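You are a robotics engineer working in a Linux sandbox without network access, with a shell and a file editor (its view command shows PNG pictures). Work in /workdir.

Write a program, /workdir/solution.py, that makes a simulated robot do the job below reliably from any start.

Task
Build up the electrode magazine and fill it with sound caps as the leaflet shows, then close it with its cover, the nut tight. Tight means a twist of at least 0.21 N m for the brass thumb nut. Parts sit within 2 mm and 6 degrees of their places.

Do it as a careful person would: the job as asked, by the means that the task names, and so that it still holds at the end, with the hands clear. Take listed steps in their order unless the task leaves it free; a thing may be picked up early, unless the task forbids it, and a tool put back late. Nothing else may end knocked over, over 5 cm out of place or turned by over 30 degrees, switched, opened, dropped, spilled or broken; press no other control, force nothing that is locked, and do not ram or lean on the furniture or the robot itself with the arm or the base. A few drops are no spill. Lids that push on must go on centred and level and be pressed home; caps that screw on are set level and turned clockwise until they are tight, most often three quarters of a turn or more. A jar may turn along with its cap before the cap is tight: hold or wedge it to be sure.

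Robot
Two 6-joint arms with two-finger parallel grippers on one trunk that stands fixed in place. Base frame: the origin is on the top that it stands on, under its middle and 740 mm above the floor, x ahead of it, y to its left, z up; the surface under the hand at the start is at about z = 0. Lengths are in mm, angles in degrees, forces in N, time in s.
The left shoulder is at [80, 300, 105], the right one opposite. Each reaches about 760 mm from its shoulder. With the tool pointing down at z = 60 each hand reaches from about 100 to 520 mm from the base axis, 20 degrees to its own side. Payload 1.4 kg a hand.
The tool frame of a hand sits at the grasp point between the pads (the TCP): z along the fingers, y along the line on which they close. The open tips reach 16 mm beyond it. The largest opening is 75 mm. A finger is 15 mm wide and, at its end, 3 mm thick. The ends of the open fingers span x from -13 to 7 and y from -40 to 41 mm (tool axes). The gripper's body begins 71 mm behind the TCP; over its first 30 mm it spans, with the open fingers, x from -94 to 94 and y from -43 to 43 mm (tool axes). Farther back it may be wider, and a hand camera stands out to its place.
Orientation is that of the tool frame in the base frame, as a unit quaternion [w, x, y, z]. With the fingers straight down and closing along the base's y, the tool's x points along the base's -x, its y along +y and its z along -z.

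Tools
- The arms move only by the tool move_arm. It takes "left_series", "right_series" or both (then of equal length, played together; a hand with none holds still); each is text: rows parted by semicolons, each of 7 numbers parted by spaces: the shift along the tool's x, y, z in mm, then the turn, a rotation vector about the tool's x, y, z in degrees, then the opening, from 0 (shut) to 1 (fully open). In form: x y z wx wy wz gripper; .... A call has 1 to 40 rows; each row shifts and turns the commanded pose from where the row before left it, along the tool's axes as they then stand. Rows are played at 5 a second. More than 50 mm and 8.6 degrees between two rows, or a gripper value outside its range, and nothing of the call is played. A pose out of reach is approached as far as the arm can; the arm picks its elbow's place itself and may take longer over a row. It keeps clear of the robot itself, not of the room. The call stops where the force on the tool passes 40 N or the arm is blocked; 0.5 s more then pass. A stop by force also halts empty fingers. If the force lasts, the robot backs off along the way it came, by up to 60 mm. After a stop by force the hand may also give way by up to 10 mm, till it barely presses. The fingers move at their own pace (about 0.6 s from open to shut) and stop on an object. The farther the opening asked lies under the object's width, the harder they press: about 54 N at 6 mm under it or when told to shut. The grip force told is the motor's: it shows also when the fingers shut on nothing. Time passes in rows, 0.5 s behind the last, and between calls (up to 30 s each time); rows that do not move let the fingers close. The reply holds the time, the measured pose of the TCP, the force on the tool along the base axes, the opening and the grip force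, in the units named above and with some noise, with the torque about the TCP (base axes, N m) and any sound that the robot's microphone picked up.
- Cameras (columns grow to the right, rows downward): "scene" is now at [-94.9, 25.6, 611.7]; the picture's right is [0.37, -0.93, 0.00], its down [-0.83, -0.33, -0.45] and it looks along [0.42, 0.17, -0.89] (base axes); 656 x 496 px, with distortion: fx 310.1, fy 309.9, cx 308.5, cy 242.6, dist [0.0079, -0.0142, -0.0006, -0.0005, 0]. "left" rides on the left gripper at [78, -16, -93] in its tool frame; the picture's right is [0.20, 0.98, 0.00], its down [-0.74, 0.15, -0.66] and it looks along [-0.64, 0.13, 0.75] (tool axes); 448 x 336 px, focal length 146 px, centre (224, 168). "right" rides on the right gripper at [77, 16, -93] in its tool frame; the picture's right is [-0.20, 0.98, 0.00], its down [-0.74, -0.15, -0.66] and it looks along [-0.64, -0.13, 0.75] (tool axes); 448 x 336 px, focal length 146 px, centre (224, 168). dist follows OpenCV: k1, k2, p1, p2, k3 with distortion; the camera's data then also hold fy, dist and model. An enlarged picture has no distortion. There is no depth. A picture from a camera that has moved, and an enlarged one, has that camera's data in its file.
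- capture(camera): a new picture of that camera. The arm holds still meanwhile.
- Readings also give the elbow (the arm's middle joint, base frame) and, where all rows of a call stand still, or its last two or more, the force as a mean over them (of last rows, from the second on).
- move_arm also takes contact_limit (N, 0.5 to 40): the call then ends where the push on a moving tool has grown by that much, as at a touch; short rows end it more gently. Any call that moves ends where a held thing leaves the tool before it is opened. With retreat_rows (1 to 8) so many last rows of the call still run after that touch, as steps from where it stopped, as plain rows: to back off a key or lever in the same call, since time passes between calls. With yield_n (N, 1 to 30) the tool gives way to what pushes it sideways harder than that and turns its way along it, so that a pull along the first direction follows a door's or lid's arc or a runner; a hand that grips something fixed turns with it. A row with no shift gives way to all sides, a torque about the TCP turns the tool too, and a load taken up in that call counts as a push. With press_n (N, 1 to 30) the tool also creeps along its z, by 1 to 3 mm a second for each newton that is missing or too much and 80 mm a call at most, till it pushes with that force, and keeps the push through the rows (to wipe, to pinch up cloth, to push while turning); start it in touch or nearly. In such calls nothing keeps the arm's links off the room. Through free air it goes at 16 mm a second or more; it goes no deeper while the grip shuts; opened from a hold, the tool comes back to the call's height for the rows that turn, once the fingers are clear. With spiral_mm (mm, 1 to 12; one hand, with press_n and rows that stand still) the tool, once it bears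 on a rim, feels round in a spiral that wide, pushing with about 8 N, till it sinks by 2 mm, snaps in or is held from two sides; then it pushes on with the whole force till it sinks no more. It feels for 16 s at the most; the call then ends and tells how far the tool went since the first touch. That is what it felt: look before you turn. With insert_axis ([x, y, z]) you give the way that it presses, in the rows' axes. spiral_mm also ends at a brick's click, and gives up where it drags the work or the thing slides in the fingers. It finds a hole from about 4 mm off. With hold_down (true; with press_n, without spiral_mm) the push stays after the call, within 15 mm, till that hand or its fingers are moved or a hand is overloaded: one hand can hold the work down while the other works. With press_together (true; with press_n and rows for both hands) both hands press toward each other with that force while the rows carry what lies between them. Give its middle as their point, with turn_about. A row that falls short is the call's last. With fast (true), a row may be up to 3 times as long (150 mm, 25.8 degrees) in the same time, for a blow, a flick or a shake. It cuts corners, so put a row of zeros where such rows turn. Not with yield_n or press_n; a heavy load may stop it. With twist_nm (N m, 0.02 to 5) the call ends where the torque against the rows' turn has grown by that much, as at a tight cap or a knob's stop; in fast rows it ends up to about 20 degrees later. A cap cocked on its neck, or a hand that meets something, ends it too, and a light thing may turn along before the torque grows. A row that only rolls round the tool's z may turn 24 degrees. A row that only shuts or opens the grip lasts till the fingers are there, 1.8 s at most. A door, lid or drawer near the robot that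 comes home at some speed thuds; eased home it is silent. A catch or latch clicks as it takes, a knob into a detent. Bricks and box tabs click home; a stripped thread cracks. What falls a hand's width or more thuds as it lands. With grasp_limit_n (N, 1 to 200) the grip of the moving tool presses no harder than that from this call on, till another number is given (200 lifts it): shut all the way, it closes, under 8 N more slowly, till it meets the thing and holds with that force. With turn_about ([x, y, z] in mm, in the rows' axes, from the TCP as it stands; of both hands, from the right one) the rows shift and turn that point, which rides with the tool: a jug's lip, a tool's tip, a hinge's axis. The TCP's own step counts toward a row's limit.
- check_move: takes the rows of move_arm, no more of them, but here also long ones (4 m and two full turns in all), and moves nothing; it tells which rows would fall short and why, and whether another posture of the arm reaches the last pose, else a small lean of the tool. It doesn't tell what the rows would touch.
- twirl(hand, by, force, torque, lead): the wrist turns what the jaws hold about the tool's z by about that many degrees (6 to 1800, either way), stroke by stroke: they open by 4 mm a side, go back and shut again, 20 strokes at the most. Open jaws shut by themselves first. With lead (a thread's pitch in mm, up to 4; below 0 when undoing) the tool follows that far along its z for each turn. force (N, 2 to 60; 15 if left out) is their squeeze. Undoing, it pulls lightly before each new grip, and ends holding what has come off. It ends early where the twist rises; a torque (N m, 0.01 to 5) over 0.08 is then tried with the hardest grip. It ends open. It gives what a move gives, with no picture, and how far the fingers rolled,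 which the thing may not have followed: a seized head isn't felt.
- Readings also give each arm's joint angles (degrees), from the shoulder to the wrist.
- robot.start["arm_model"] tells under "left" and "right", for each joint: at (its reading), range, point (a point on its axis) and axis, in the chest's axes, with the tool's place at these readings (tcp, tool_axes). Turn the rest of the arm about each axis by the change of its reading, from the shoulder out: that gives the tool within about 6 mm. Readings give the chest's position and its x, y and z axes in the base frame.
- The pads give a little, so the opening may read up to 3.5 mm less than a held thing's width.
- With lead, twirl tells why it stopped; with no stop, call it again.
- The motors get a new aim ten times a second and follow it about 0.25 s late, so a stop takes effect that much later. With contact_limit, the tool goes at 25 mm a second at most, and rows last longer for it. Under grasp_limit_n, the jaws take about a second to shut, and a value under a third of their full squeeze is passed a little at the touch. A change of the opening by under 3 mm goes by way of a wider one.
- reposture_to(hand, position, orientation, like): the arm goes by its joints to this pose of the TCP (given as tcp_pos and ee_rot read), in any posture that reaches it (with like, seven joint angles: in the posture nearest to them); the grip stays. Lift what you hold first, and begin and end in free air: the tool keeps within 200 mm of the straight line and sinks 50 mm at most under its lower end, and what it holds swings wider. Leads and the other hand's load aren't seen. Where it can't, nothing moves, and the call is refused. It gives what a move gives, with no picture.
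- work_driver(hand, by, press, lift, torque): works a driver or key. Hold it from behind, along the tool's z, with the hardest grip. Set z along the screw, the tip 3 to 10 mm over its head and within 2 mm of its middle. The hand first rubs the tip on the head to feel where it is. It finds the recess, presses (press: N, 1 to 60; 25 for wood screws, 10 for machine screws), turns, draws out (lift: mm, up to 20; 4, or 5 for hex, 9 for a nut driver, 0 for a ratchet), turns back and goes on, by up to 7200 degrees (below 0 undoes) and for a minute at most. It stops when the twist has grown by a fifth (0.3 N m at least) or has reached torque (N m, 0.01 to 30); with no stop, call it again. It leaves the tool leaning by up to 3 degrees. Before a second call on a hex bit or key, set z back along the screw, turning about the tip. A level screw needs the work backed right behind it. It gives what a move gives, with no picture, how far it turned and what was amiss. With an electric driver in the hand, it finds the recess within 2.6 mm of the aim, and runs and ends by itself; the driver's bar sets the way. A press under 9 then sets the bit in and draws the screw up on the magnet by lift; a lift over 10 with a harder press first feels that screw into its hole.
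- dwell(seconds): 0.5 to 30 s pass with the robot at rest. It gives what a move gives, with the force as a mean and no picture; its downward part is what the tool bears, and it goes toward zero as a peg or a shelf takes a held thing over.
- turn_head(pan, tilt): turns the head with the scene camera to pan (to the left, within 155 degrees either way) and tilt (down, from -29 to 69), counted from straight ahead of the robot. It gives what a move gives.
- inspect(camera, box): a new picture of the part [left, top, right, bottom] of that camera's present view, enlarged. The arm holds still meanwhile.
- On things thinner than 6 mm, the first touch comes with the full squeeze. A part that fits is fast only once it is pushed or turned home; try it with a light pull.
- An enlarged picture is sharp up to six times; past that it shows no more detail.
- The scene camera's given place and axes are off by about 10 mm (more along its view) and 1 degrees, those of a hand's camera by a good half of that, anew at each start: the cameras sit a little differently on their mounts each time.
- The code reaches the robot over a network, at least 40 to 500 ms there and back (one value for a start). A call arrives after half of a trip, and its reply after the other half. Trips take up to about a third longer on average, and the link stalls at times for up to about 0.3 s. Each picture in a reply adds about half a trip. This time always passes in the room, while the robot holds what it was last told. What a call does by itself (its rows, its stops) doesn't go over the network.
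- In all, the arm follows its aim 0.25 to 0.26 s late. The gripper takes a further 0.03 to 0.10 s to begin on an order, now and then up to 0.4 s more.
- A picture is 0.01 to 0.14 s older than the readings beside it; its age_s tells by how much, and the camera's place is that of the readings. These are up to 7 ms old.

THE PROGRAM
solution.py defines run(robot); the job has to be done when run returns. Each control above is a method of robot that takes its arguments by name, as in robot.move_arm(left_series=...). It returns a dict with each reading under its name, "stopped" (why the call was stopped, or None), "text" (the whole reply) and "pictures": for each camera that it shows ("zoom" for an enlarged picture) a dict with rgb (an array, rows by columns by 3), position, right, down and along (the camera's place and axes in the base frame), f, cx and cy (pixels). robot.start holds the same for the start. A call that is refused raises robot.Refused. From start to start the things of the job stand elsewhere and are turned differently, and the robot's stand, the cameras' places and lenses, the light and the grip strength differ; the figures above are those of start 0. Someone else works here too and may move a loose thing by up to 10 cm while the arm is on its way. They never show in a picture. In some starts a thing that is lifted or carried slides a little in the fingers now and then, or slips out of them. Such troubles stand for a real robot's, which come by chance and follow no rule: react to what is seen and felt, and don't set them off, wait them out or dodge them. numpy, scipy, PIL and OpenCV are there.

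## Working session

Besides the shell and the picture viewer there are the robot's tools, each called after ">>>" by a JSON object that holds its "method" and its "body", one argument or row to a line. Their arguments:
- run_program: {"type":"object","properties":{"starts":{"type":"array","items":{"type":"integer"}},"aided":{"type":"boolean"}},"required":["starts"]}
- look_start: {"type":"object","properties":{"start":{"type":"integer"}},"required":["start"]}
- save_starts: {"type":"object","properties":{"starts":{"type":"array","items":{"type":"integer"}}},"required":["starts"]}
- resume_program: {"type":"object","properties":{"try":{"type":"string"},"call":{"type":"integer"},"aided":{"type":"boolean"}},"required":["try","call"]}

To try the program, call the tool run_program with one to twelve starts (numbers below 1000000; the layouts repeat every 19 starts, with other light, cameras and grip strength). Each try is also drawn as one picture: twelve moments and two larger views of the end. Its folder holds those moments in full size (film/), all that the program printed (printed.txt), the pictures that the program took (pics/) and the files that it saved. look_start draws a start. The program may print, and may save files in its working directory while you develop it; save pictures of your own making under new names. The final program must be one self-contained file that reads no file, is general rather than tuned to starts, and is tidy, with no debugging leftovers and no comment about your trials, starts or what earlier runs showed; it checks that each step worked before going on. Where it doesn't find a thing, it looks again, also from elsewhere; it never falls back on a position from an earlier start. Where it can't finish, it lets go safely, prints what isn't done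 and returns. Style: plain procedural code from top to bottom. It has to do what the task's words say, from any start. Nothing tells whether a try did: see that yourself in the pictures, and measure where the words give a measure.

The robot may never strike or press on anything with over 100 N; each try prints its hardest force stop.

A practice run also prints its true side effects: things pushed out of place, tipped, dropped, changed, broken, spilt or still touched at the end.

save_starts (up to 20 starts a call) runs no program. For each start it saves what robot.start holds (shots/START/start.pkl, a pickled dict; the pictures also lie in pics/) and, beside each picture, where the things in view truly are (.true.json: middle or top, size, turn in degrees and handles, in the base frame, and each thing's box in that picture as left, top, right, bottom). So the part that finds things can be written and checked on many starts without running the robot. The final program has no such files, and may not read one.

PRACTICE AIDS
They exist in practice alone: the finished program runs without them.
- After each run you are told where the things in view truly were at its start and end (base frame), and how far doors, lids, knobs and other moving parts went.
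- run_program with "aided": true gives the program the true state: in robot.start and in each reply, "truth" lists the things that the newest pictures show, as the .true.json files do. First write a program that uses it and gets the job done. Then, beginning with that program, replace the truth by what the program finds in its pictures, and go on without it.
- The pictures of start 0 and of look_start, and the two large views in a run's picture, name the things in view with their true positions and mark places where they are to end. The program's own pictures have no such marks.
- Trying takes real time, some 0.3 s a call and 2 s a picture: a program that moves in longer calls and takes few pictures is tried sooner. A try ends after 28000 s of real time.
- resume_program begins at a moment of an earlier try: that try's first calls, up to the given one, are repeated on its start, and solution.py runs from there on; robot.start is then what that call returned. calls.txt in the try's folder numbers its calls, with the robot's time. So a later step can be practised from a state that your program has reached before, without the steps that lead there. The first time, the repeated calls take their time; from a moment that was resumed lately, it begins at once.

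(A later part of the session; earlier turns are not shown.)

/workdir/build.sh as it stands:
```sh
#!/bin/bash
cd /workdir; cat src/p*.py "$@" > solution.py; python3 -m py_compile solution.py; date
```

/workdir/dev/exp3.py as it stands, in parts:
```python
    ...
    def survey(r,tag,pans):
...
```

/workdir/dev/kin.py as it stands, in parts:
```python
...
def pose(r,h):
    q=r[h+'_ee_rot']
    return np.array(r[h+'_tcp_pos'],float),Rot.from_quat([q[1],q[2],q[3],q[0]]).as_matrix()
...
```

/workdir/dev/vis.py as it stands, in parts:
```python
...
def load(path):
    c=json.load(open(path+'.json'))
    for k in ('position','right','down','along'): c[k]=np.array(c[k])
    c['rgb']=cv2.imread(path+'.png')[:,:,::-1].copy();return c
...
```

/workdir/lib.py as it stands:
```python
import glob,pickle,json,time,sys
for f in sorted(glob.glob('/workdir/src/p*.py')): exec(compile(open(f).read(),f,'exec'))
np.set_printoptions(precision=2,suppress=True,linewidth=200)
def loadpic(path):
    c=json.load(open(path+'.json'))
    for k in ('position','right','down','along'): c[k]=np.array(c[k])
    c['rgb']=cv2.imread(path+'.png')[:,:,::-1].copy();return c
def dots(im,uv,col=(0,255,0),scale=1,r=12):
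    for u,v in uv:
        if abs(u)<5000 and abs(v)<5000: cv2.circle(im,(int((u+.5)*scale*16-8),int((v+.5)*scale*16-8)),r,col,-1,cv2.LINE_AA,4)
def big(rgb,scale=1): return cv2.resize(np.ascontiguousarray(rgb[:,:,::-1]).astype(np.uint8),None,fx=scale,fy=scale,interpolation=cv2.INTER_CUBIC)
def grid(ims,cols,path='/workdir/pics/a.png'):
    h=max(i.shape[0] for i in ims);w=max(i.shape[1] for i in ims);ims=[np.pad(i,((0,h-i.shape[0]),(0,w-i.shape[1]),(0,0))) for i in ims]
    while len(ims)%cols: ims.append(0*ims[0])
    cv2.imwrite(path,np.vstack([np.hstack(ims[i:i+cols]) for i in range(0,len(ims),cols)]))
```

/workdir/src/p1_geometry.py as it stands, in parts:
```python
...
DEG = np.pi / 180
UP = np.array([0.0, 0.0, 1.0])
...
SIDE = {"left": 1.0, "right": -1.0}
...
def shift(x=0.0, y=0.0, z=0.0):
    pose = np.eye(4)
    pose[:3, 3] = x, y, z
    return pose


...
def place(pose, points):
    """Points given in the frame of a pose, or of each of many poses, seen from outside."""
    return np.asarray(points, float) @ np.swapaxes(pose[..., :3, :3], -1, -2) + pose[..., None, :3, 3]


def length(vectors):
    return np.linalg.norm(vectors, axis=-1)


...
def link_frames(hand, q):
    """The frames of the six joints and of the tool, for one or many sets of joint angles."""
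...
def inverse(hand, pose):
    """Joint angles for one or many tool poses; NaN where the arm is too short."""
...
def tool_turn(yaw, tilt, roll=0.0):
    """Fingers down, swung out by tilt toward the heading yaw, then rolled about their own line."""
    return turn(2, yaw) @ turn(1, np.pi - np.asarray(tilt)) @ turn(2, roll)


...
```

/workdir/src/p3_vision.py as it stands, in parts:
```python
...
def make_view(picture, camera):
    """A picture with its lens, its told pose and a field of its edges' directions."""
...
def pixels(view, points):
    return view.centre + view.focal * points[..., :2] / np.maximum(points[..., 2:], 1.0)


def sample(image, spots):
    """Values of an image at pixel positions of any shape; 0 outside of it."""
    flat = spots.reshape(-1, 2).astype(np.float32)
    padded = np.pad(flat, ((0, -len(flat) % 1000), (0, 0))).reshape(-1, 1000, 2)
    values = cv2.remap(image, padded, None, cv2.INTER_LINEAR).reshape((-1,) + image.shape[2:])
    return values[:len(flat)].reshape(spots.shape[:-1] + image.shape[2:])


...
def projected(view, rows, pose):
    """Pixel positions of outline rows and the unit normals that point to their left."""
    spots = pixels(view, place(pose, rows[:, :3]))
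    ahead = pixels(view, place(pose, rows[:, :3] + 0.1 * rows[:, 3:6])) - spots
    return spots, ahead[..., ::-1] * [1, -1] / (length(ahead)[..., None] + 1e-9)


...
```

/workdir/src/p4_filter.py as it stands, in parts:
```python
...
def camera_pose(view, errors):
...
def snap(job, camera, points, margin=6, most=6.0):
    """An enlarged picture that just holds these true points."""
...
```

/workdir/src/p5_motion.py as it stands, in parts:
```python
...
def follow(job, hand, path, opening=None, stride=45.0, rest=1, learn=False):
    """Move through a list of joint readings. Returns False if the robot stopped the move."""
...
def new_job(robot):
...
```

View /workdir/pics/a.png

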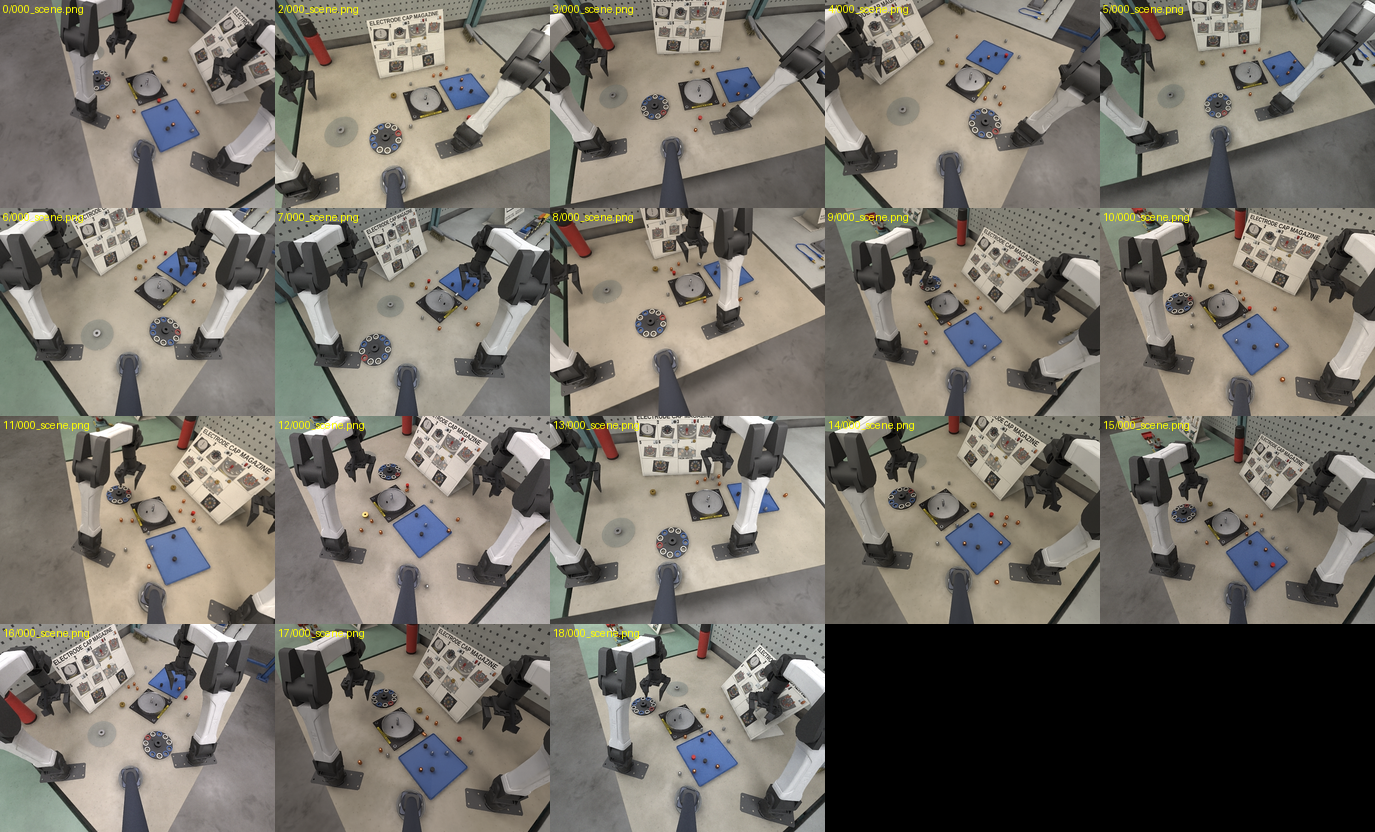

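```bash
cd /workdir; cat > t13.py <<'E'
exec(open('/workdir/lib.py').read())
for r,z,t in ((190,170,0),(170,200,0),(200,200,10),(330,200,10),(340,220,20)):
    q=inverse('left',shift(60+r,300,z)@tool_turn(0,t*DEG));print(r,z,t,np.degrees(q),[f[:3,3].round() [[0,2]] for f in link_frames('left',q)[2:]])
E
python3 t13.py
cat > dev/exp8.py <<'E'
import pickle
FOLDED = DEG * np.array([0, -22, 108, 84, 0, 0])
PARKED = DEG * np.array([135, 22, 78, 65, 0, 0])
def run(robot):
    job=new_job(robot);log=dict(wide=[],tiles=[],truth=[])
    for hand in SIDE:
        q=job.arms[hand].q; e=np.eye(6)[0]; P=PARKED*[SIDE[hand],1,1,1,1,1]
        ok=follow(job,hand,[FOLDED+e*q[0],FOLDED+e*P[0],P])
        if not ok: print('stopped',hand)
    real=robot.inspect
    def insp(**k):
        r=real(**k);log['truth']+=r.get('truth',[]);log['last']=r['pictures']['zoom'];return r
    job.robot=SimpleNamespace(inspect=insp)
    for pan,ys in ((35,(580,290,0)),(-35,(-290,-580))):
        robot.turn_head(pan=pan,tilt=55)
        insp(camera='scene',box=[0,0,656,496]);log['wide'].append(log['last']);job.head=make_view(log['last'],'scene').told
        for y in ys:
            for x in (85,375,665):
                snap(job,'scene',[(x+a,y+b,0) for a in (-170,170) for b in (-170,170)],margin=0);log['tiles'].append(((x,y),log['last']))
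    log['start']={k:v for k,v in robot.start.items() if k not in ('truth',)}
    pickle.dump(log,open('log.pkl','wb'))
E
./build.sh dev/exp8.py
```

```text
190 170 0 [  0.    -7.5  101.32  86.18  -0.     0.  ] [array([ 46., 367.]), array([294., 410.]), array([294., 336.]), array([294., 301.]), array([250., 170.])]
170 200 0 [  0.   -10.19  96.54  93.65  -0.     0.  ] [array([ 33., 365.]), array([274., 440.]), array([274., 366.]), array([274., 331.]), array([230., 200.])]
200 200 10 [  0.   -12.49  97.39  85.1   -0.     0.  ] [array([ 23., 363.]), array([262., 444.]), array([274., 371.]), array([281., 337.]), array([260., 200.])]
330 200 10 [ 0.   16.39 67.44 86.18 -0.    0.  ] [array([154., 358.]), array([392., 444.]), array([404., 371.]), array([411., 337.]), array([390., 200.])]
340 220 20 [ 0.   10.   71.42 78.58 -0.    0.  ] [array([126., 365.]), array([359., 461.]), array([384., 391.]), array([397., 358.]), array([400., 220.])]
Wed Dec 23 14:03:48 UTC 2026
```

```bash
cd /workdir; sed -i 's/\[0, -22, 108, 84, 0, 0\]/[0, -14, 102, 82, 0, 0]/; s/\[135, 22, 78, 65, 0, 0\]/[135, 18, 72, 78, 0, 0]/' dev/exp8.py; ./build.sh dev/exp8.py; head -4 dev/exp8.py
```

```text
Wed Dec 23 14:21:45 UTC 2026
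import pickle
FOLDED = DEG * np.array([0, -14, 102, 82, 0, 0])
PARKED = DEG * np.array([135, 18, 72, 78, 0, 0])
def run(robot):
```

>>> {"method": "run_program", "body": {
  "starts": [0,1,2,4,6,7,8,9,10,12],
  "aided": true
}}

```text
start 0: the program ran to its end; ended at 21 s after 23 calls; force stops 0; side effects: none; picture: runs/014_start0/film.png
truly, at the start (base frame, mm): black cap carrier middle [268.0, 371.0, 13.0], turned 29.0 degrees; red end stop middle [271.0, 10.0, 11.0], turned -103.0 degrees; domed copper cap middle [287.0, -188.0, 11.0], turned 123.0 degrees; domed copper cap middle [107.0, 170.0, 11.0], turned -62.0 degrees; pointed silver cap middle [177.0, -177.0, 16.0], turned -168.0 degrees; domed copper cap middle [408.0, -144.0, 11.0], turned 32.0 degrees; pointed silver cap middle [417.0, -4.0, 12.0], turned -117.0 degrees; pointed silver cap middle [363.0, 258.0, 12.0], turned -144.0 degrees; domed copper cap middle [429.0, -94.0, 11.0], turned 9.0 degrees; domed copper cap middle [173.0, -89.0, 15.0], turned -11.0 degrees; pointed silver cap middle [494.0, 117.0, 12.0], turned -76.0 degrees; domed copper cap middle [166.0, 108.0, 11.0], turned -133.0 degrees; clear magazine cover middle [456.0, 516.0, 8.0], turned 175.0 degrees; brass thumb nut middle [579.0, 62.0, 9.0], turned -82.0 degrees; leaflet middle [601.0, -249.0, 133.0], turned -149.0 degrees; burnt welding cap middle [245.0, -37.0, 14.0], turned -135.0 degrees
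truly, at the end (base frame, mm): black cap carrier middle [268.0, 371.0, 13.0], turned 29.0 degrees; red end stop middle [271.0, 10.0, 11.0], turned -103.0 degrees; domed copper cap middle [287.0, -188.0, 11.0], turned 123.0 degrees; domed copper cap middle [107.0, 170.0, 11.0], turned -62.0 degrees; pointed silver cap middle [177.0, -177.0, 16.0], turned -168.0 degrees; domed copper cap middle [408.0, -144.0, 11.0], turned 32.0 degrees; pointed silver cap middle [417.0, -4.0, 12.0], turned -117.0 degrees; pointed silver cap middle [363.0, 258.0, 12.0], turned -144.0 degrees; domed copper cap middle [429.0, -94.0, 11.0], turned 9.0 degrees; domed copper cap middle [173.0, -89.0, 15.0], turned -11.0 degrees; pointed silver cap middle [494.0, 117.0, 12.0], turned -76.0 degrees; domed copper cap middle [166.0, 108.0, 11.0], turned -133.0 degrees; clear magazine cover middle [456.0, 516.0, 8.0], turned 175.0 degrees; brass thumb nut middle [579.0, 62.0, 9.0], turned -82.0 degrees

start 1: the program ran to its end; ended at 29 s after 23 calls; force stops 0; side effects: none; picture: runs/014_start1/film.png
truly, at the start (base frame, mm): black cap carrier middle [241.0, 49.0, 13.0], turned -177.0 degrees; red end stop middle [394.0, -143.0, 11.0], turned -99.0 degrees; domed copper cap middle [117.0, -147.0, 11.0], turned 77.0 degrees; domed copper cap middle [474.0, -221.0, 11.0], turned -20.0 degrees; pointed silver cap middle [207.0, -603.0, 12.0], turned 123.0 degrees; domed copper cap middle [344.0, -595.0, 11.0], turned -139.0 degrees; pointed silver cap middle [299.0, -588.0, 12.0], turned -36.0 degrees; domed copper cap middle [436.0, -306.0, 11.0], turned -40.0 degrees; domed copper cap middle [425.0, -208.0, 11.0], turned 25.0 degrees; pointed silver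 cap middle [184.0, -303.0, 8.0], turned -168.0 degrees; domed copper cap middle [413.0, -258.0, 11.0], turned 64.0 degrees; clear magazine cover middle [317.0, 264.0, 8.0], turned 127.0 degrees; brass thumb nut middle [150.0, -258.0, 9.0], turned -6.0 degrees; burnt welding cap middle [299.0, -353.0, 14.0], turned -90.0 degrees; blue cap tray middle [275.0, -425.0, 5.0], turned -90.0 degrees; burnt welding cap middle [251.0, -449.0, 14.0], turned -90.0 degrees
truly, at the end (base frame, mm): black cap carrier middle [241.0, 49.0, 13.0], turned -177.0 degrees; red end stop middle [394.0, -143.0, 11.0], turned -99.0 degrees; domed copper cap middle [117.0, -147.0, 11.0], turned 77.0 degrees; domed copper cap middle [474.0, -221.0, 11.0], turned -20.0 degrees; pointed silver cap middle [207.0, -603.0, 12.0], turned 123.0 degrees; domed copper cap middle [344.0, -595.0, 11.0], turned -139.0 degrees; pointed silver cap middle [196.0, -455.0, 16.0], turned 17.0 degrees; pointed silver cap middle [299.0, -588.0, 12.0], turned -36.0 degrees; domed copper cap middle [436.0, -306.0, 11.0], turned -40.0 degrees; domed copper cap middle [425.0, -208.0, 11.0], turned 25.0 degrees; pointed silver cap middle [184.0, -303.0, 8.0], turned -168.0 degrees; domed copper cap middle [413.0, -258.0, 11.0], turned 64.0 degrees; clear magazine cover middle [317.0, 264.0, 8.0], turned 127.0 degrees; brass thumb nut middle [150.0, -258.0, 9.0], turned -6.0 degrees; burnt welding cap middle [251.0, -449.0, 14.0], turned -90.0 degrees

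start 2: the program ran to its end; ended at 21 s after 23 calls; force stops 0; side effects: none; picture: runs/014_start2/film.png
truly, at the start (base frame, mm): black cap carrier middle [179.0, -5.0, 13.0], turned 3.0 degrees; red end stop middle [161.0, -404.0, 11.0], turned 19.0 degrees; domed copper cap middle [470.0, -399.0, 11.0], turned 119.0 degrees; domed copper cap middle [472.0, -356.0, 11.0], turned 43.0 degrees; pointed silver cap middle [198.0, -126.0, 12.0], turned 23.0 degrees; domed copper cap middle [391.0, -492.0, 15.0], turned -163.0 degrees; pointed silver cap middle [385.0, -629.0, 12.0], turned -157.0 degrees; pointed silver cap middle [460.0, -573.0, 12.0], turned 136.0 degrees; domed copper cap middle [510.0, -457.0, 11.0], turned -29.0 degrees; domed copper cap middle [281.0, -647.0, 11.0], turned 76.0 degrees; pointed silver cap middle [449.0, -206.0, 12.0], turned 125.0 degrees; domed copper cap middle [334.0, -460.0, 15.0], turned 141.0 degrees; clear magazine cover middle [269.0, 183.0, 8.0], turned 169.0 degrees; brass thumb nut middle [393.0, -93.0, 9.0], turned -34.0 degrees; burnt welding cap middle [301.0, -499.0, 14.0], turned -90.0 degrees; blue cap tray middle [325.0, -475.0, 5.0], turned -90.0 degrees
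truly, at the end (base frame, mm): black cap carrier middle [179.0, -5.0, 13.0], turned 3.0 degrees; red end stop middle [161.0, -404.0, 11.0], turned 19.0 degrees; domed copper cap middle [470.0, -399.0, 11.0], turned 119.0 degrees; domed copper cap middle [472.0, -356.0, 11.0], turned 43.0 degrees; pointed silver cap middle [198.0, -126.0, 12.0], turned 23.0 degrees; domed copper cap middle [391.0, -492.0, 15.0], turned -163.0 degrees; pointed silver cap middle [385.0, -629.0, 12.0], turned -157.0 degrees; pointed silver cap middle [460.0, -573.0, 12.0], turned 136.0 degrees; domed copper cap middle [510.0, -457.0, 11.0], turned -29.0 degrees; domed copper cap middle [281.0, -647.0, 11.0], turned 76.0 degrees; pointed silver cap middle [449.0, -206.0, 12.0], turned 125.0 degrees; domed copper cap middle [334.0, -460.0, 15.0], turned 141.0 degrees; clear magazine cover middle [269.0, 183.0, 8.0], turned 169.0 degrees; brass thumb nut middle [393.0, -93.0, 9.0], turned -34.0 degrees

start 4: the program ran to its end; ended at 31 s after 23 calls; force stops 0; side effects: none; picture: runs/014_start4/film.png
truly, at the start (base frame, mm): black cap carrier middle [154.0, -177.0, 13.0], turned -53.0 degrees; red end stop middle [543.0, -406.0, 15.0], turned 6.0 degrees; domed copper cap middle [768.0, -151.0, 11.0], turned -89.0 degrees; domed copper cap middle [512.0, -109.0, 11.0], turned -30.0 degrees; pointed silver cap middle [652.0, -79.0, 12.0], turned 70.0 degrees; domed copper cap middle [546.0, -301.0, 15.0], turned -41.0 degrees; pointed silver cap middle [680.0, -453.0, 12.0], turned -17.0 degrees; pointed silver cap middle [527.0, -483.0, 12.0], turned 65.0 degrees; domed copper cap middle [235.0, -273.0, 11.0], turned -167.0 degrees; domed copper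 cap middle [277.0, -210.0, 11.0], turned 57.0 degrees; pointed silver cap middle [280.0, -264.0, 12.0], turned 85.0 degrees; domed copper cap middle [325.0, -322.0, 11.0], turned 98.0 degrees; clear magazine cover middle [271.0, 182.0, 8.0], turned 140.0 degrees; brass thumb nut middle [547.0, -29.0, 9.0], turned 165.0 degrees; vacuum flask middle [375.0, 530.0, 127.0], turned -45.0 degrees; leaflet middle [654.0, 219.0, 133.0], turned -45.0 degrees
truly, at the end (base frame, mm): black cap carrier middle [154.0, -177.0, 13.0], turned -53.0 degrees; red end stop middle [543.0, -406.0, 15.0], turned 6.0 degrees; domed copper cap middle [768.0, -151.0, 11.0], turned -89.0 degrees; domed copper cap middle [512.0, -109.0, 11.0], turned -30.0 degrees; pointed silver cap middle [652.0, -79.0, 12.0], turned 70.0 degrees; domed copper cap middle [546.0, -301.0, 15.0], turned -41.0 degrees; pointed silver cap middle [680.0, -453.0, 12.0], turned -17.0 degrees; pointed silver cap middle [527.0, -483.0, 12.0], turned 65.0 degrees; domed copper cap middle [235.0, -273.0, 11.0], turned -167.0 degrees; domed copper cap middle [277.0, -210.0, 11.0], turned 57.0 degrees; pointed silver cap middle [280.0, -264.0, 12.0], turned 85.0 degrees; domed copper cap middle [325.0, -322.0, 11.0], turned 98.0 degrees; clear magazine cover middle [271.0, 182.0, 8.0], turned 140.0 degrees; brass thumb nut middle [547.0, -29.0, 9.0], turned 165.0 degrees

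start 6: the program ran to its end; ended at 21 s after 23 calls; force stops 0; side effects: none; picture: runs/014_start6/film.png
truly, at the start (base frame, mm): black cap carrier middle [154.0, -169.0, 13.0], turned -7.0 degrees; red end stop middle [684.0, -238.0, 11.0], turned -23.0 degrees; domed copper cap middle [614.0, -107.0, 11.0], turned 96.0 degrees; domed copper cap middle [315.0, -336.0, 11.0], turned 150.0 degrees; pointed silver cap middle [484.0, -88.0, 12.0], turned 84.0 degrees; domed copper cap middle [425.0, -421.0, 11.0], turned -10.0 degrees; pointed silver cap middle [384.0, -304.0, 12.0], turned 6.0 degrees; pointed silver cap middle [538.0, -323.0, 16.0], turned 126.0 degrees; domed copper cap middle [650.0, -161.0, 11.0], turned 110.0 degrees; domed copper cap middle [511.0, -383.0, 15.0], turned -25.0 degrees; pointed silver cap middle [668.0, -346.0, 16.0], turned 16.0 degrees; domed copper cap middle [473.0, -40.0, 11.0], turned -106.0 degrees; clear magazine cover middle [142.0, 145.0, 8.0], turned -107.0 degrees; brass thumb nut middle [564.0, -66.0, 9.0], turned 159.0 degrees; burnt welding cap middle [532.0, -250.0, 14.0], turned -45.0 degrees; blue cap tray middle [566.0, -318.0, 5.0], turned -45.0 degrees
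truly, at the end (base frame, mm): black cap carrier middle [154.0, -169.0, 13.0], turned -7.0 degrees; red end stop middle [684.0, -238.0, 11.0], turned -23.0 degrees; domed copper cap middle [614.0, -107.0, 11.0], turned 96.0 degrees; domed copper cap middle [315.0, -336.0, 11.0], turned 150.0 degrees; pointed silver cap middle [484.0, -88.0, 12.0], turned 84.0 degrees; domed copper cap middle [425.0, -421.0, 11.0], turned -10.0 degrees; pointed silver cap middle [384.0, -304.0, 12.0], turned 6.0 degrees; pointed silver cap middle [538.0, -323.0, 16.0], turned 126.0 degrees; domed copper cap middle [650.0, -161.0, 11.0], turned 110.0 degrees; domed copper cap middle [511.0, -383.0, 15.0], turned -25.0 degrees; pointed silver cap middle [668.0, -346.0, 16.0], turned 16.0 degrees; domed copper cap middle [473.0, -40.0, 11.0], turned -106.0 degrees; clear magazine cover middle [142.0, 145.0, 8.0], turned -107.0 degrees; brass thumb nut middle [564.0, -66.0, 9.0], turned 159.0 degrees

start 7: the program ran to its end; ended at 19 s after 23 calls; force stops 0; side effects: none; picture: runs/014_start7/film.png
truly, at the start (base frame, mm): black cap carrier middle [113.0, 148.0, 13.0], turned -132.0 degrees; red end stop middle [555.0, -108.0, 11.0], turned 39.0 degrees; domed copper cap middle [266.0, -342.0, 11.0], turned -19.0 degrees; domed copper cap middle [498.0, -92.0, 11.0], turned 132.0 degrees; pointed silver cap middle [646.0, -167.0, 12.0], turned -129.0 degrees; domed copper cap middle [707.0, -422.0, 11.0], turned -85.0 degrees; pointed silver cap middle [457.0, -266.0, 12.0], turned 30.0 degrees; pointed silver cap middle [287.0, -65.0, 12.0], turned -29.0 degrees; domed copper cap middle [231.0, -148.0, 11.0], turned 153.0 degrees; domed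 copper cap middle [536.0, -382.0, 15.0], turned 49.0 degrees; pointed silver cap middle [623.0, -349.0, 16.0], turned -13.0 degrees; domed copper cap middle [363.0, -300.0, 11.0], turned 100.0 degrees; clear magazine cover middle [360.0, 109.0, 8.0], turned 4.0 degrees; brass thumb nut middle [520.0, -5.0, 9.0], turned -154.0 degrees; burnt welding cap middle [532.0, -250.0, 14.0], turned -45.0 degrees; blue cap tray middle [566.0, -318.0, 5.0], turned -45.0 degrees
truly, at the end (base frame, mm): black cap carrier middle [113.0, 148.0, 13.0], turned -132.0 degrees; red end stop middle [555.0, -108.0, 11.0], turned 39.0 degrees; domed copper cap middle [266.0, -342.0, 11.0], turned -19.0 degrees; domed copper cap middle [498.0, -92.0, 11.0], turned 132.0 degrees; pointed silver cap middle [646.0, -167.0, 12.0], turned -129.0 degrees; domed copper cap middle [707.0, -422.0, 11.0], turned -85.0 degrees; pointed silver cap middle [457.0, -266.0, 12.0], turned 30.0 degrees; pointed silver cap middle [287.0, -65.0, 12.0], turned -29.0 degrees; domed copper cap middle [231.0, -148.0, 11.0], turned 153.0 degrees; domed copper cap middle [536.0, -382.0, 15.0], turned 49.0 degrees; pointed silver cap middle [623.0, -349.0, 16.0], turned -13.0 degrees; domed copper cap middle [363.0, -300.0, 11.0], turned 100.0 degrees; clear magazine cover middle [360.0, 109.0, 8.0], turned 4.0 degrees; brass thumb nut middle [520.0, -5.0, 9.0], turned -154.0 degrees

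start 8: the program ran to its end; ended at 27 s after 23 calls; force stops 0; side effects: none; picture: runs/014_start8/film.png
truly, at the start (base frame, mm): black cap carrier middle [195.0, 8.0, 13.0], turned 4.0 degrees; red end stop middle [439.0, -196.0, 11.0], turned -4.0 degrees; domed copper cap middle [474.0, -193.0, 11.0], turned 94.0 degrees; pointed silver cap middle [396.0, -452.0, 16.0], turned -118.0 degrees; domed copper cap middle [499.0, -248.0, 11.0], turned 114.0 degrees; pointed silver cap middle [159.0, -558.0, 12.0], turned -112.0 degrees; pointed silver cap middle [314.0, -117.0, 12.0], turned 62.0 degrees; domed copper cap middle [155.0, -453.0, 11.0], turned 80.0 degrees; domed copper cap middle [210.0, -277.0, 11.0], turned -121.0 degrees; pointed silver cap middle [458.0, -362.0, 8.0], turned -54.0 degrees; domed copper cap middle [363.0, -556.0, 15.0], turned -130.0 degrees; clear magazine cover middle [452.0, 173.0, 8.0], turned -18.0 degrees; brass thumb nut middle [507.0, -107.0, 9.0], turned -65.0 degrees; burnt welding cap middle [356.0, -416.0, 14.0], turned -86.0 degrees; blue cap tray middle [337.0, -489.0, 5.0], turned -86.0 degrees; burnt welding cap middle [314.0, -515.0, 14.0], turned -86.0 degrees
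truly, at the end (base frame, mm): black cap carrier middle [195.0, 8.0, 13.0], turned 4.0 degrees; red end stop middle [439.0, -196.0, 11.0], turned -4.0 degrees; domed copper cap middle [137.0, -338.0, 11.0], turned 159.0 degrees; domed copper cap middle [474.0, -193.0, 11.0], turned 94.0 degrees; pointed silver cap middle [396.0, -452.0, 16.0], turned -118.0 degrees; domed copper cap middle [499.0, -248.0, 11.0], turned 114.0 degrees; pointed silver cap middle [159.0, -558.0, 12.0], turned -112.0 degrees; pointed silver cap middle [314.0, -117.0, 12.0], turned 62.0 degrees; domed copper cap middle [155.0, -453.0, 11.0], turned 80.0 degrees; domed copper cap middle [210.0, -277.0, 11.0], turned -121.0 degrees; pointed silver cap middle [458.0, -362.0, 8.0], turned -54.0 degrees; domed copper cap middle [363.0, -556.0, 15.0], turned -130.0 degrees; clear magazine cover middle [452.0, 173.0, 8.0], turned -18.0 degrees; brass thumb nut middle [507.0, -107.0, 9.0], turned -65.0 degrees

start 9: the program ran to its end; ended at 20 s after 23 calls; force stops 0; side effects: none; picture: runs/014_start9/film.png
truly, at the start (base frame, mm): black cap carrier middle [536.0, 278.0, 13.0], turned -123.0 degrees; red end stop middle [136.0, 178.0, 11.0], turned -98.0 degrees; domed copper cap middle [183.0, 195.0, 11.0], turned -169.0 degrees; domed copper cap middle [544.0, 113.0, 11.0], turned -130.0 degrees; pointed silver cap middle [167.0, -98.0, 16.0], turned -172.0 degrees; domed copper cap middle [464.0, -43.0, 11.0], turned -155.0 degrees; pointed silver cap middle [123.0, -141.0, 12.0], turned -96.0 degrees; pointed silver cap middle [99.0, 131.0, 12.0], turned 58.0 degrees; domed copper cap middle [392.0, -63.0, 11.0], turned -90.0 degrees; domed copper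 cap middle [219.0, 237.0, 11.0], turned -39.0 degrees; pointed silver cap middle [339.0, -126.0, 12.0], turned 20.0 degrees; domed copper cap middle [260.0, 91.0, 8.0], turned -32.0 degrees; clear magazine cover middle [754.0, 378.0, 8.0], turned -136.0 degrees; brass thumb nut middle [418.0, 21.0, 9.0], turned 126.0 degrees; hand brush middle [297.0, -524.0, 39.0], turned -57.0 degrees; blue cap tray middle [212.0, -35.0, 5.0], turned -135.0 degrees
truly, at the end (base frame, mm): black cap carrier middle [536.0, 278.0, 13.0], turned -123.0 degrees; red end stop middle [136.0, 178.0, 11.0], turned -98.0 degrees; domed copper cap middle [183.0, 195.0, 11.0], turned -169.0 degrees; domed copper cap middle [544.0, 113.0, 11.0], turned -130.0 degrees; pointed silver cap middle [167.0, -98.0, 16.0], turned -172.0 degrees; domed copper cap middle [464.0, -43.0, 11.0], turned -155.0 degrees; pointed silver cap middle [123.0, -141.0, 12.0], turned -96.0 degrees; pointed silver cap middle [99.0, 131.0, 12.0], turned 58.0 degrees; domed copper cap middle [392.0, -63.0, 11.0], turned -90.0 degrees; domed copper cap middle [219.0, 237.0, 11.0], turned -39.0 degrees; pointed silver cap middle [339.0, -126.0, 12.0], turned 20.0 degrees; domed copper cap middle [260.0, 91.0, 8.0], turned -32.0 degrees; clear magazine cover middle [754.0, 378.0, 8.0], turned -136.0 degrees; brass thumb nut middle [418.0, 21.0, 9.0], turned 126.0 degrees

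start 10: the program ran to its end; ended at 24 s after 23 calls; force stops 0; side effects: none; picture: runs/014_start10/film.png
truly, at the start (base frame, mm): black cap carrier middle [357.0, 370.0, 13.0], turned 37.0 degrees; red end stop middle [378.0, 5.0, 11.0], turned 167.0 degrees; domed copper cap middle [72.0, -151.0, 11.0], turned -85.0 degrees; domed copper cap middle [438.0, 43.0, 11.0], turned 116.0 degrees; pointed silver cap middle [232.0, 259.0, 12.0], turned -140.0 degrees; domed copper cap middle [204.0, -129.0, 15.0], turned 172.0 degrees; pointed silver cap middle [296.0, 277.0, 12.0], turned 94.0 degrees; pointed silver cap middle [332.0, 27.0, 12.0], turned 15.0 degrees; domed copper cap middle [554.0, 99.0, 11.0], turned -92.0 degrees; domed copper cap middle [401.0, -120.0, 11.0], turned -8.0 degrees; pointed silver cap middle [192.0, 42.0, 16.0], turned 130.0 degrees; domed copper cap middle [484.0, 71.0, 11.0], turned -91.0 degrees; clear magazine cover middle [745.0, 452.0, 8.0], turned 20.0 degrees; brass thumb nut middle [495.0, 234.0, 9.0], turned -174.0 degrees; hand brush middle [297.0, -524.0, 39.0], turned -57.0 degrees; burnt welding cap middle [280.0, -2.0, 14.0], turned -135.0 degrees
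truly, at the end (base frame, mm): black cap carrier middle [357.0, 370.0, 13.0], turned 37.0 degrees; red end stop middle [378.0, 5.0, 11.0], turned 167.0 degrees; domed copper cap middle [72.0, -151.0, 11.0], turned -85.0 degrees; domed copper cap middle [438.0, 43.0, 11.0], turned 116.0 degrees; pointed silver cap middle [232.0, 259.0, 12.0], turned -140.0 degrees; domed copper cap middle [204.0, -129.0, 15.0], turned 172.0 degrees; pointed silver cap middle [296.0, 277.0, 12.0], turned 94.0 degrees; pointed silver cap middle [332.0, 27.0, 12.0], turned 15.0 degrees; domed copper cap middle [554.0, 99.0, 11.0], turned -92.0 degrees; domed copper cap middle [401.0, -120.0, 11.0], turned -8.0 degrees; pointed silver cap middle [192.0, 42.0, 16.0], turned 130.0 degrees; domed copper cap middle [484.0, 71.0, 11.0], turned -91.0 degrees; clear magazine cover middle [745.0, 452.0, 8.0], turned 20.0 degrees; brass thumb nut middle [495.0, 234.0, 9.0], turned -174.0 degrees

start 12: the program ran to its end; ended at 20 s after 23 calls; force stops 0; side effects: none; picture: runs/014_start12/film.png
truly, at the start (base frame, mm): black cap carrier middle [604.0, 200.0, 13.0], turned -20.0 degrees; red end stop middle [497.0, 72.0, 11.0], turned 117.0 degrees; domed copper cap middle [467.0, 69.0, 8.0], turned -138.0 degrees; domed copper cap middle [311.0, -212.0, 11.0], turned -32.0 degrees; pointed silver cap middle [-19.0, -78.0, 12.0], turned -76.0 degrees; domed copper cap middle [178.0, 250.0, 11.0], turned -142.0 degrees; pointed silver cap middle [252.0, -53.0, 16.0], turned -66.0 degrees; pointed silver cap middle [511.0, -25.0, 12.0], turned -3.0 degrees; domed copper cap middle [235.0, 215.0, 11.0], turned 124.0 degrees; domed copper cap middle [182.0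, 156.0, 11.0], turned -133.0 degrees; pointed silver cap middle [407.0, -73.0, 12.0], turned -97.0 degrees; domed copper cap middle [238.0, -164.0, 15.0], turned 146.0 degrees; clear magazine cover middle [711.0, 391.0, 8.0], turned 129.0 degrees; brass thumb nut middle [264.0, 255.0, 9.0], turned 9.0 degrees; hand brush middle [297.0, -524.0, 39.0], turned -57.0 degrees; burnt welding cap middle [302.0, -2.0, 14.0], turned -135.0 degrees
truly, at the end (base frame, mm): black cap carrier middle [604.0, 200.0, 13.0], turned -20.0 degrees; red end stop middle [497.0, 72.0, 11.0], turned 117.0 degrees; domed copper cap middle [467.0, 69.0, 8.0], turned -138.0 degrees; domed copper cap middle [311.0, -212.0, 11.0], turned -32.0 degrees; pointed silver cap middle [-19.0, -78.0, 12.0], turned -76.0 degrees; domed copper cap middle [178.0, 250.0, 11.0], turned -142.0 degrees; pointed silver cap middle [252.0, -53.0, 16.0], turned -66.0 degrees; pointed silver cap middle [511.0, -25.0, 12.0], turned -3.0 degrees; domed copper cap middle [235.0, 215.0, 11.0], turned 124.0 degrees; domed copper cap middle [182.0, 156.0, 11.0], turned -133.0 degrees; pointed silver cap middle [407.0, -73.0, 12.0], turned -97.0 degrees; domed copper cap middle [238.0, -164.0, 15.0], turned 146.0 degrees; clear magazine cover middle [711.0, 391.0, 8.0], turned 129.0 degrees; brass thumb nut middle [264.0, 255.0, 9.0], turned 9.0 degrees
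```

```bash
cd /workdir; ls runs | tail -12
```

```text
013_start1
013_start10
014_start0
014_start1
014_start10
014_start12
014_start2
014_start4
014_start6
014_start7
014_start8
014_start9
```

```bash
cd /workdir
cat > t14.py <<'E'
exec(open('/workdir/lib.py').read())
MAP_ORIGIN, MAP_STEP = np.array([-200., -800.]), 2.0
G=np.dstack([*(np.mgrid[:550,:800]*MAP_STEP+MAP_ORIGIN[:,None,None]),np.zeros((550,800))])
ims=[]
for s in (1,4,8,10):
    L=pickle.load(open(f'runs/014_start{s}/log.pkl','rb'));M=np.zeros((550,800,3),np.float32)
    for (x,y),p in L['tiles']:
        v=make_view(p,'scene');m=(np.abs(G[...,0]-x)<=(145 if x==375 else 170))&(np.abs(G[...,1]-y)<=145)
        M[m]=sample(v.image,pixels(v,place(np.linalg.inv(v.told),G[m])))
    ims.append(big(M[::-1,::-1][20:500,30:770]))
grid(ims,2)
print([round(p['f']) for _,p in L['tiles']])
E
python3 t14.py
```

```text
[964, 1235, 1442, 733, 1073, 1344, 815, 826, 1184, 732, 1074, 1346, 961, 1234, 1451]
```

View /workdir/pics/a.png

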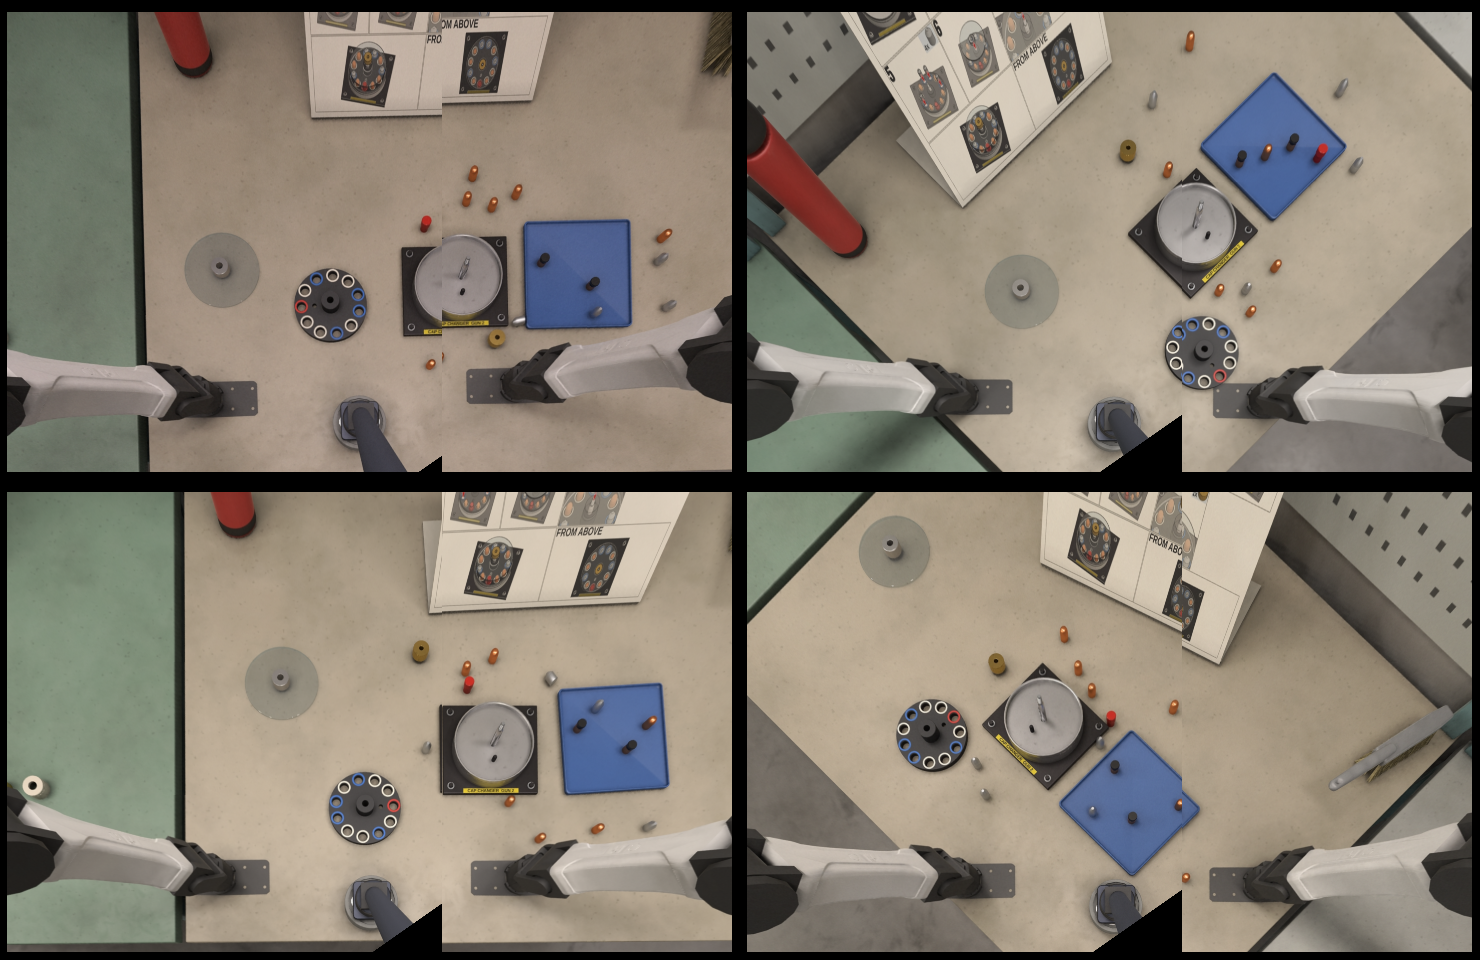

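```bash
cd /workdir; cat > t15.py <<'E'
exec(open('/workdir/lib.py').read())
MAP_STEP=2.0; MAP_CORNER=np.array([-200.,-800.])
MAP_POINTS=np.dstack([*(np.mgrid[:560,:800]*MAP_STEP+MAP_CORNER[:,None,None]),np.zeros((560,800))])
def map_view(image):
    far=1e5
    return make_view(dict(rgb=image,position=[*MAP_CORNER,far],right=[0,1,0],down=[1,0,0],along=[0,0,-1],f=far/MAP_STEP,cx=0,cy=0),'map')
def from_above(job,view,height=0):
    return sample(view.image,pixels(view,place(np.linalg.inv(camera_pose(view,job.errors)),MAP_POINTS+height*UP)))
def support_everywhere(view,field,rows,pose):
    spots,normals=projected(view,rows,pose)
    spots=np.round(spots-pixels(view,pose[:3,3])).astype(int);half=np.abs(spots).max()
    kernel=np.zeros((2*half+1,2*half+1,2),np.float32)
    np.add.at(kernel,(half+spots[:,1],half+spots[:,0]),np.column_stack([normals[:,0]**2-normals[:,1]**2,2*normals[:,0]*normals[:,1]])/len(rows))
    return sum(cv2.filter2D(field[...,k],-1,kernel[...,k],borderType=cv2.BORDER_CONSTANT) for k in (0,1))
if __name__=='__main__':
  ims=[]
  for s in (0,1,2,4,6,7,8,9,10,12):
    L=pickle.load(open(f'runs/014_start{s}/log.pkl','rb'));job=new_job(SimpleNamespace(start=L['start']))
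    for p in L['wide']:
        t=time.time();v=make_view(p,'scene');img=from_above(job,v,8)
        level=np.median(img.max(2)[150:400,250:550]);dark=np.clip(2.2-3*img.max(2)/level,0,1)*(img.max(2)>0)
        u,w=np.mgrid[-60:61,-60:61]*MAP_STEP;r=np.hypot(u,w);out=[]
        for yaw in DEG*np.arange(0,90,5):
            box=np.maximum(np.abs(u*np.cos(yaw)+w*np.sin(yaw)),np.abs(w*np.cos(yaw)-u*np.sin(yaw)))
            parts=[(box<88)&(r>92),r<55,(box>99)&(box<115)]
            sc=cv2.filter2D(dark,-1,parts[0]/parts[0].sum()-parts[1]/parts[1].sum()-parts[2]/parts[2].sum())
            i=np.unravel_index(sc.argmax(),sc.shape);out.append((sc[i],yaw/DEG,*MAP_POINTS[i][:2]))
        b=max(out);sc2=np.where(length(MAP_POINTS[...,:2]-b[2:])>100,sc,0).max()
        print(s,np.array(b),round(float(sc2),2),round(time.time()-t,2),end=' | ')
    print()
E
python3 t15.py
```

```text
0 [  0.67  45.   314.    86.  ] 0.21 0.49 | 0 [  0.6  45.  328.  110. ] 0.21 0.47 | 
1 [   0.84    0.    272.   -162.  ] 0.43 0.46 | 1 [   0.83    0.    290.   -182.  ] 0.41 0.47 | 
2 [   0.76    0.    304.   -262.  ] 0.34 0.46 | 2 [   0.8    0.   290.  -244. ] 0.3 0.46 | 
4 [   0.68   45.    394.   -164.  ] 0.29 0.46 | 4 [   0.69   45.    390.   -168.  ] 0.23 0.46 | 
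6 [   0.61   45.    386.   -136.  ] 0.36 0.48 | 6 [   0.63   45.    384.   -150.  ] 0.24 0.48 | 
7 [   0.68   45.    378.   -172.  ] 0.26 0.48 | 7 [   0.7   45.   376.  -160. ] 0.25 0.48 | 
8 [   0.82    0.    316.   -236.  ] 0.36 0.47 | 8 [   0.83    0.    314.   -244.  ] 0.3 0.47 | 
9 [  0.66  45.   358.   146.  ] 0.21 0.47 | 9 [  0.62  45.   378.   154.  ] 0.22 0.47 | 
10 [  0.7  45.  362.  128. ] 0.45 0.46 | 10 [  0.64  45.   352.   132.  ] 0.22 0.47 | 
12 [  0.67  45.   350.   150.  ] 0.21 0.47 | 12 [  0.65  45.   366.   148.  ] 0.26 0.47 | 
```

```bash
cd /workdir; cat > replay.py <<'E'
class Replay:
    """Emulates the scene camera from the tiles of a recorded survey."""
    def __init__(s,L): s.L=L;s.start=L['start'];s.k=0
    def turn_head(s,pan,tilt): s.k=int(pan<0);return dict(s.start,stopped=None)
    def inspect(s,camera,box):
        w=s.L['wide'][s.k]
        if box==[0,0,656,496]: return dict(pictures=dict(zoom=w))
        z=656/(box[2]-box[0]);p=dict(w,f=w['f']*z,cx=(w['cx']-box[0])*z,cy=(w['cy']-box[1])*z)
        T=[t for _,t in (s.L['tiles'][:9],s.L['tiles'][9:])[s.k]]
        for t in T:
            if abs(t['f']/p['f']-1)<.08 and abs(t['cx']/t['f']-p['cx']/p['f'])<.05 and abs(t['cy']/t['f']-p['cy']/p['f'])<.05: return dict(pictures=dict(zoom=t))
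        v,u=np.mgrid[:496,:656].astype(np.float32);im=np.zeros((496,656,3),np.uint8)
        for t in [w]+sorted(T,key=lambda t:t['f']):
            a=(u-p['cx'])/p['f']*t['f']+t['cx'];b=(v-p['cy'])/p['f']*t['f']+t['cy'];m=(a>1)&(b>1)&(a<t['rgb'].shape[1]-2)&(b<t['rgb'].shape[0]-2)
            im[m]=cv2.remap(t['rgb'],a.astype(np.float32),b.astype(np.float32),cv2.INTER_CUBIC)[m]
        return dict(pictures=dict(zoom=dict(p,rgb=im)))
SHORT={'black cap carrier':'carrier','red end stop':'red','domed copper cap':'copper','pointed silver cap':'silver','clear magazine cover':'cover','brass thumb nut':'nut','burnt welding cap':'burnt'}
def truths(T): return list({(t['name'],tuple(t['centre'])):dict(t,kind=SHORT[t['name']]) for t in T if t['name'] in SHORT}.values())
E
cat > t16.py <<'E'
exec(open('t15.py').read().split("if __name__")[0]);exec(open('replay.py').read())
from scipy.optimize import least_squares
# bundle-fit scene error to truth using copper/red caps, then look at housing overlay
ims=[]
for s in (0,1,4,8,10,12):
    L=pickle.load(open(f'runs/014_start{s}/log.pkl','rb'));job=new_job(SimpleNamespace(start=L['start']))
    print(s,[np.abs(t['along']-L['wide'][0]['along']).max().round(5) for _,t in L['tiles'][:3]],L['wide'][0]['f'],L['start']['pictures']['scene']['f'],L['wide'][0]['rgb'].shape,L['wide'][0]['position'],L['wide'][1]['position'],len(truths(L['truth'])))
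E
python3 t16.py
```

```text
0 [np.float64(0.0001), np.float64(0.0001), np.float64(0.0001)] 297.4 310.1 (502, 656, 3) [-93.8  46.1 622.2] [-93.9 -46.4 622.2] 14
1 [np.float64(0.0001), np.float64(0.0001), np.float64(0.0001)] 269.7 288.4 (502, 656, 3) [-93.8  46.3 622.3] [-93.8 -46.3 622.3] 15
4 [np.float64(0.0), np.float64(0.0), np.float64(0.0)] 349.5 356.2 (502, 656, 3) [-93.8  46.2 622.1] [-93.9 -46.3 622.1] 14
8 [np.float64(0.0), np.float64(0.0), np.float64(0.0)] 330.2 338.5 (502, 656, 3) [-93.8  46.3 622.3] [-93.8 -46.4 622.3] 14
10 [np.float64(0.0), np.float64(0.0), np.float64(0.0)] 358.7 364.7 (502, 656, 3) [-93.8  46.3 622.3] [-93.8 -46.3 622.3] 14
12 [np.float64(0.0), np.float64(0.0), np.float64(0.0)] 331.7 340.0 (502, 656, 3) [-93.8  46.2 622.2] [-93.8 -46.2 622.2] 14
```

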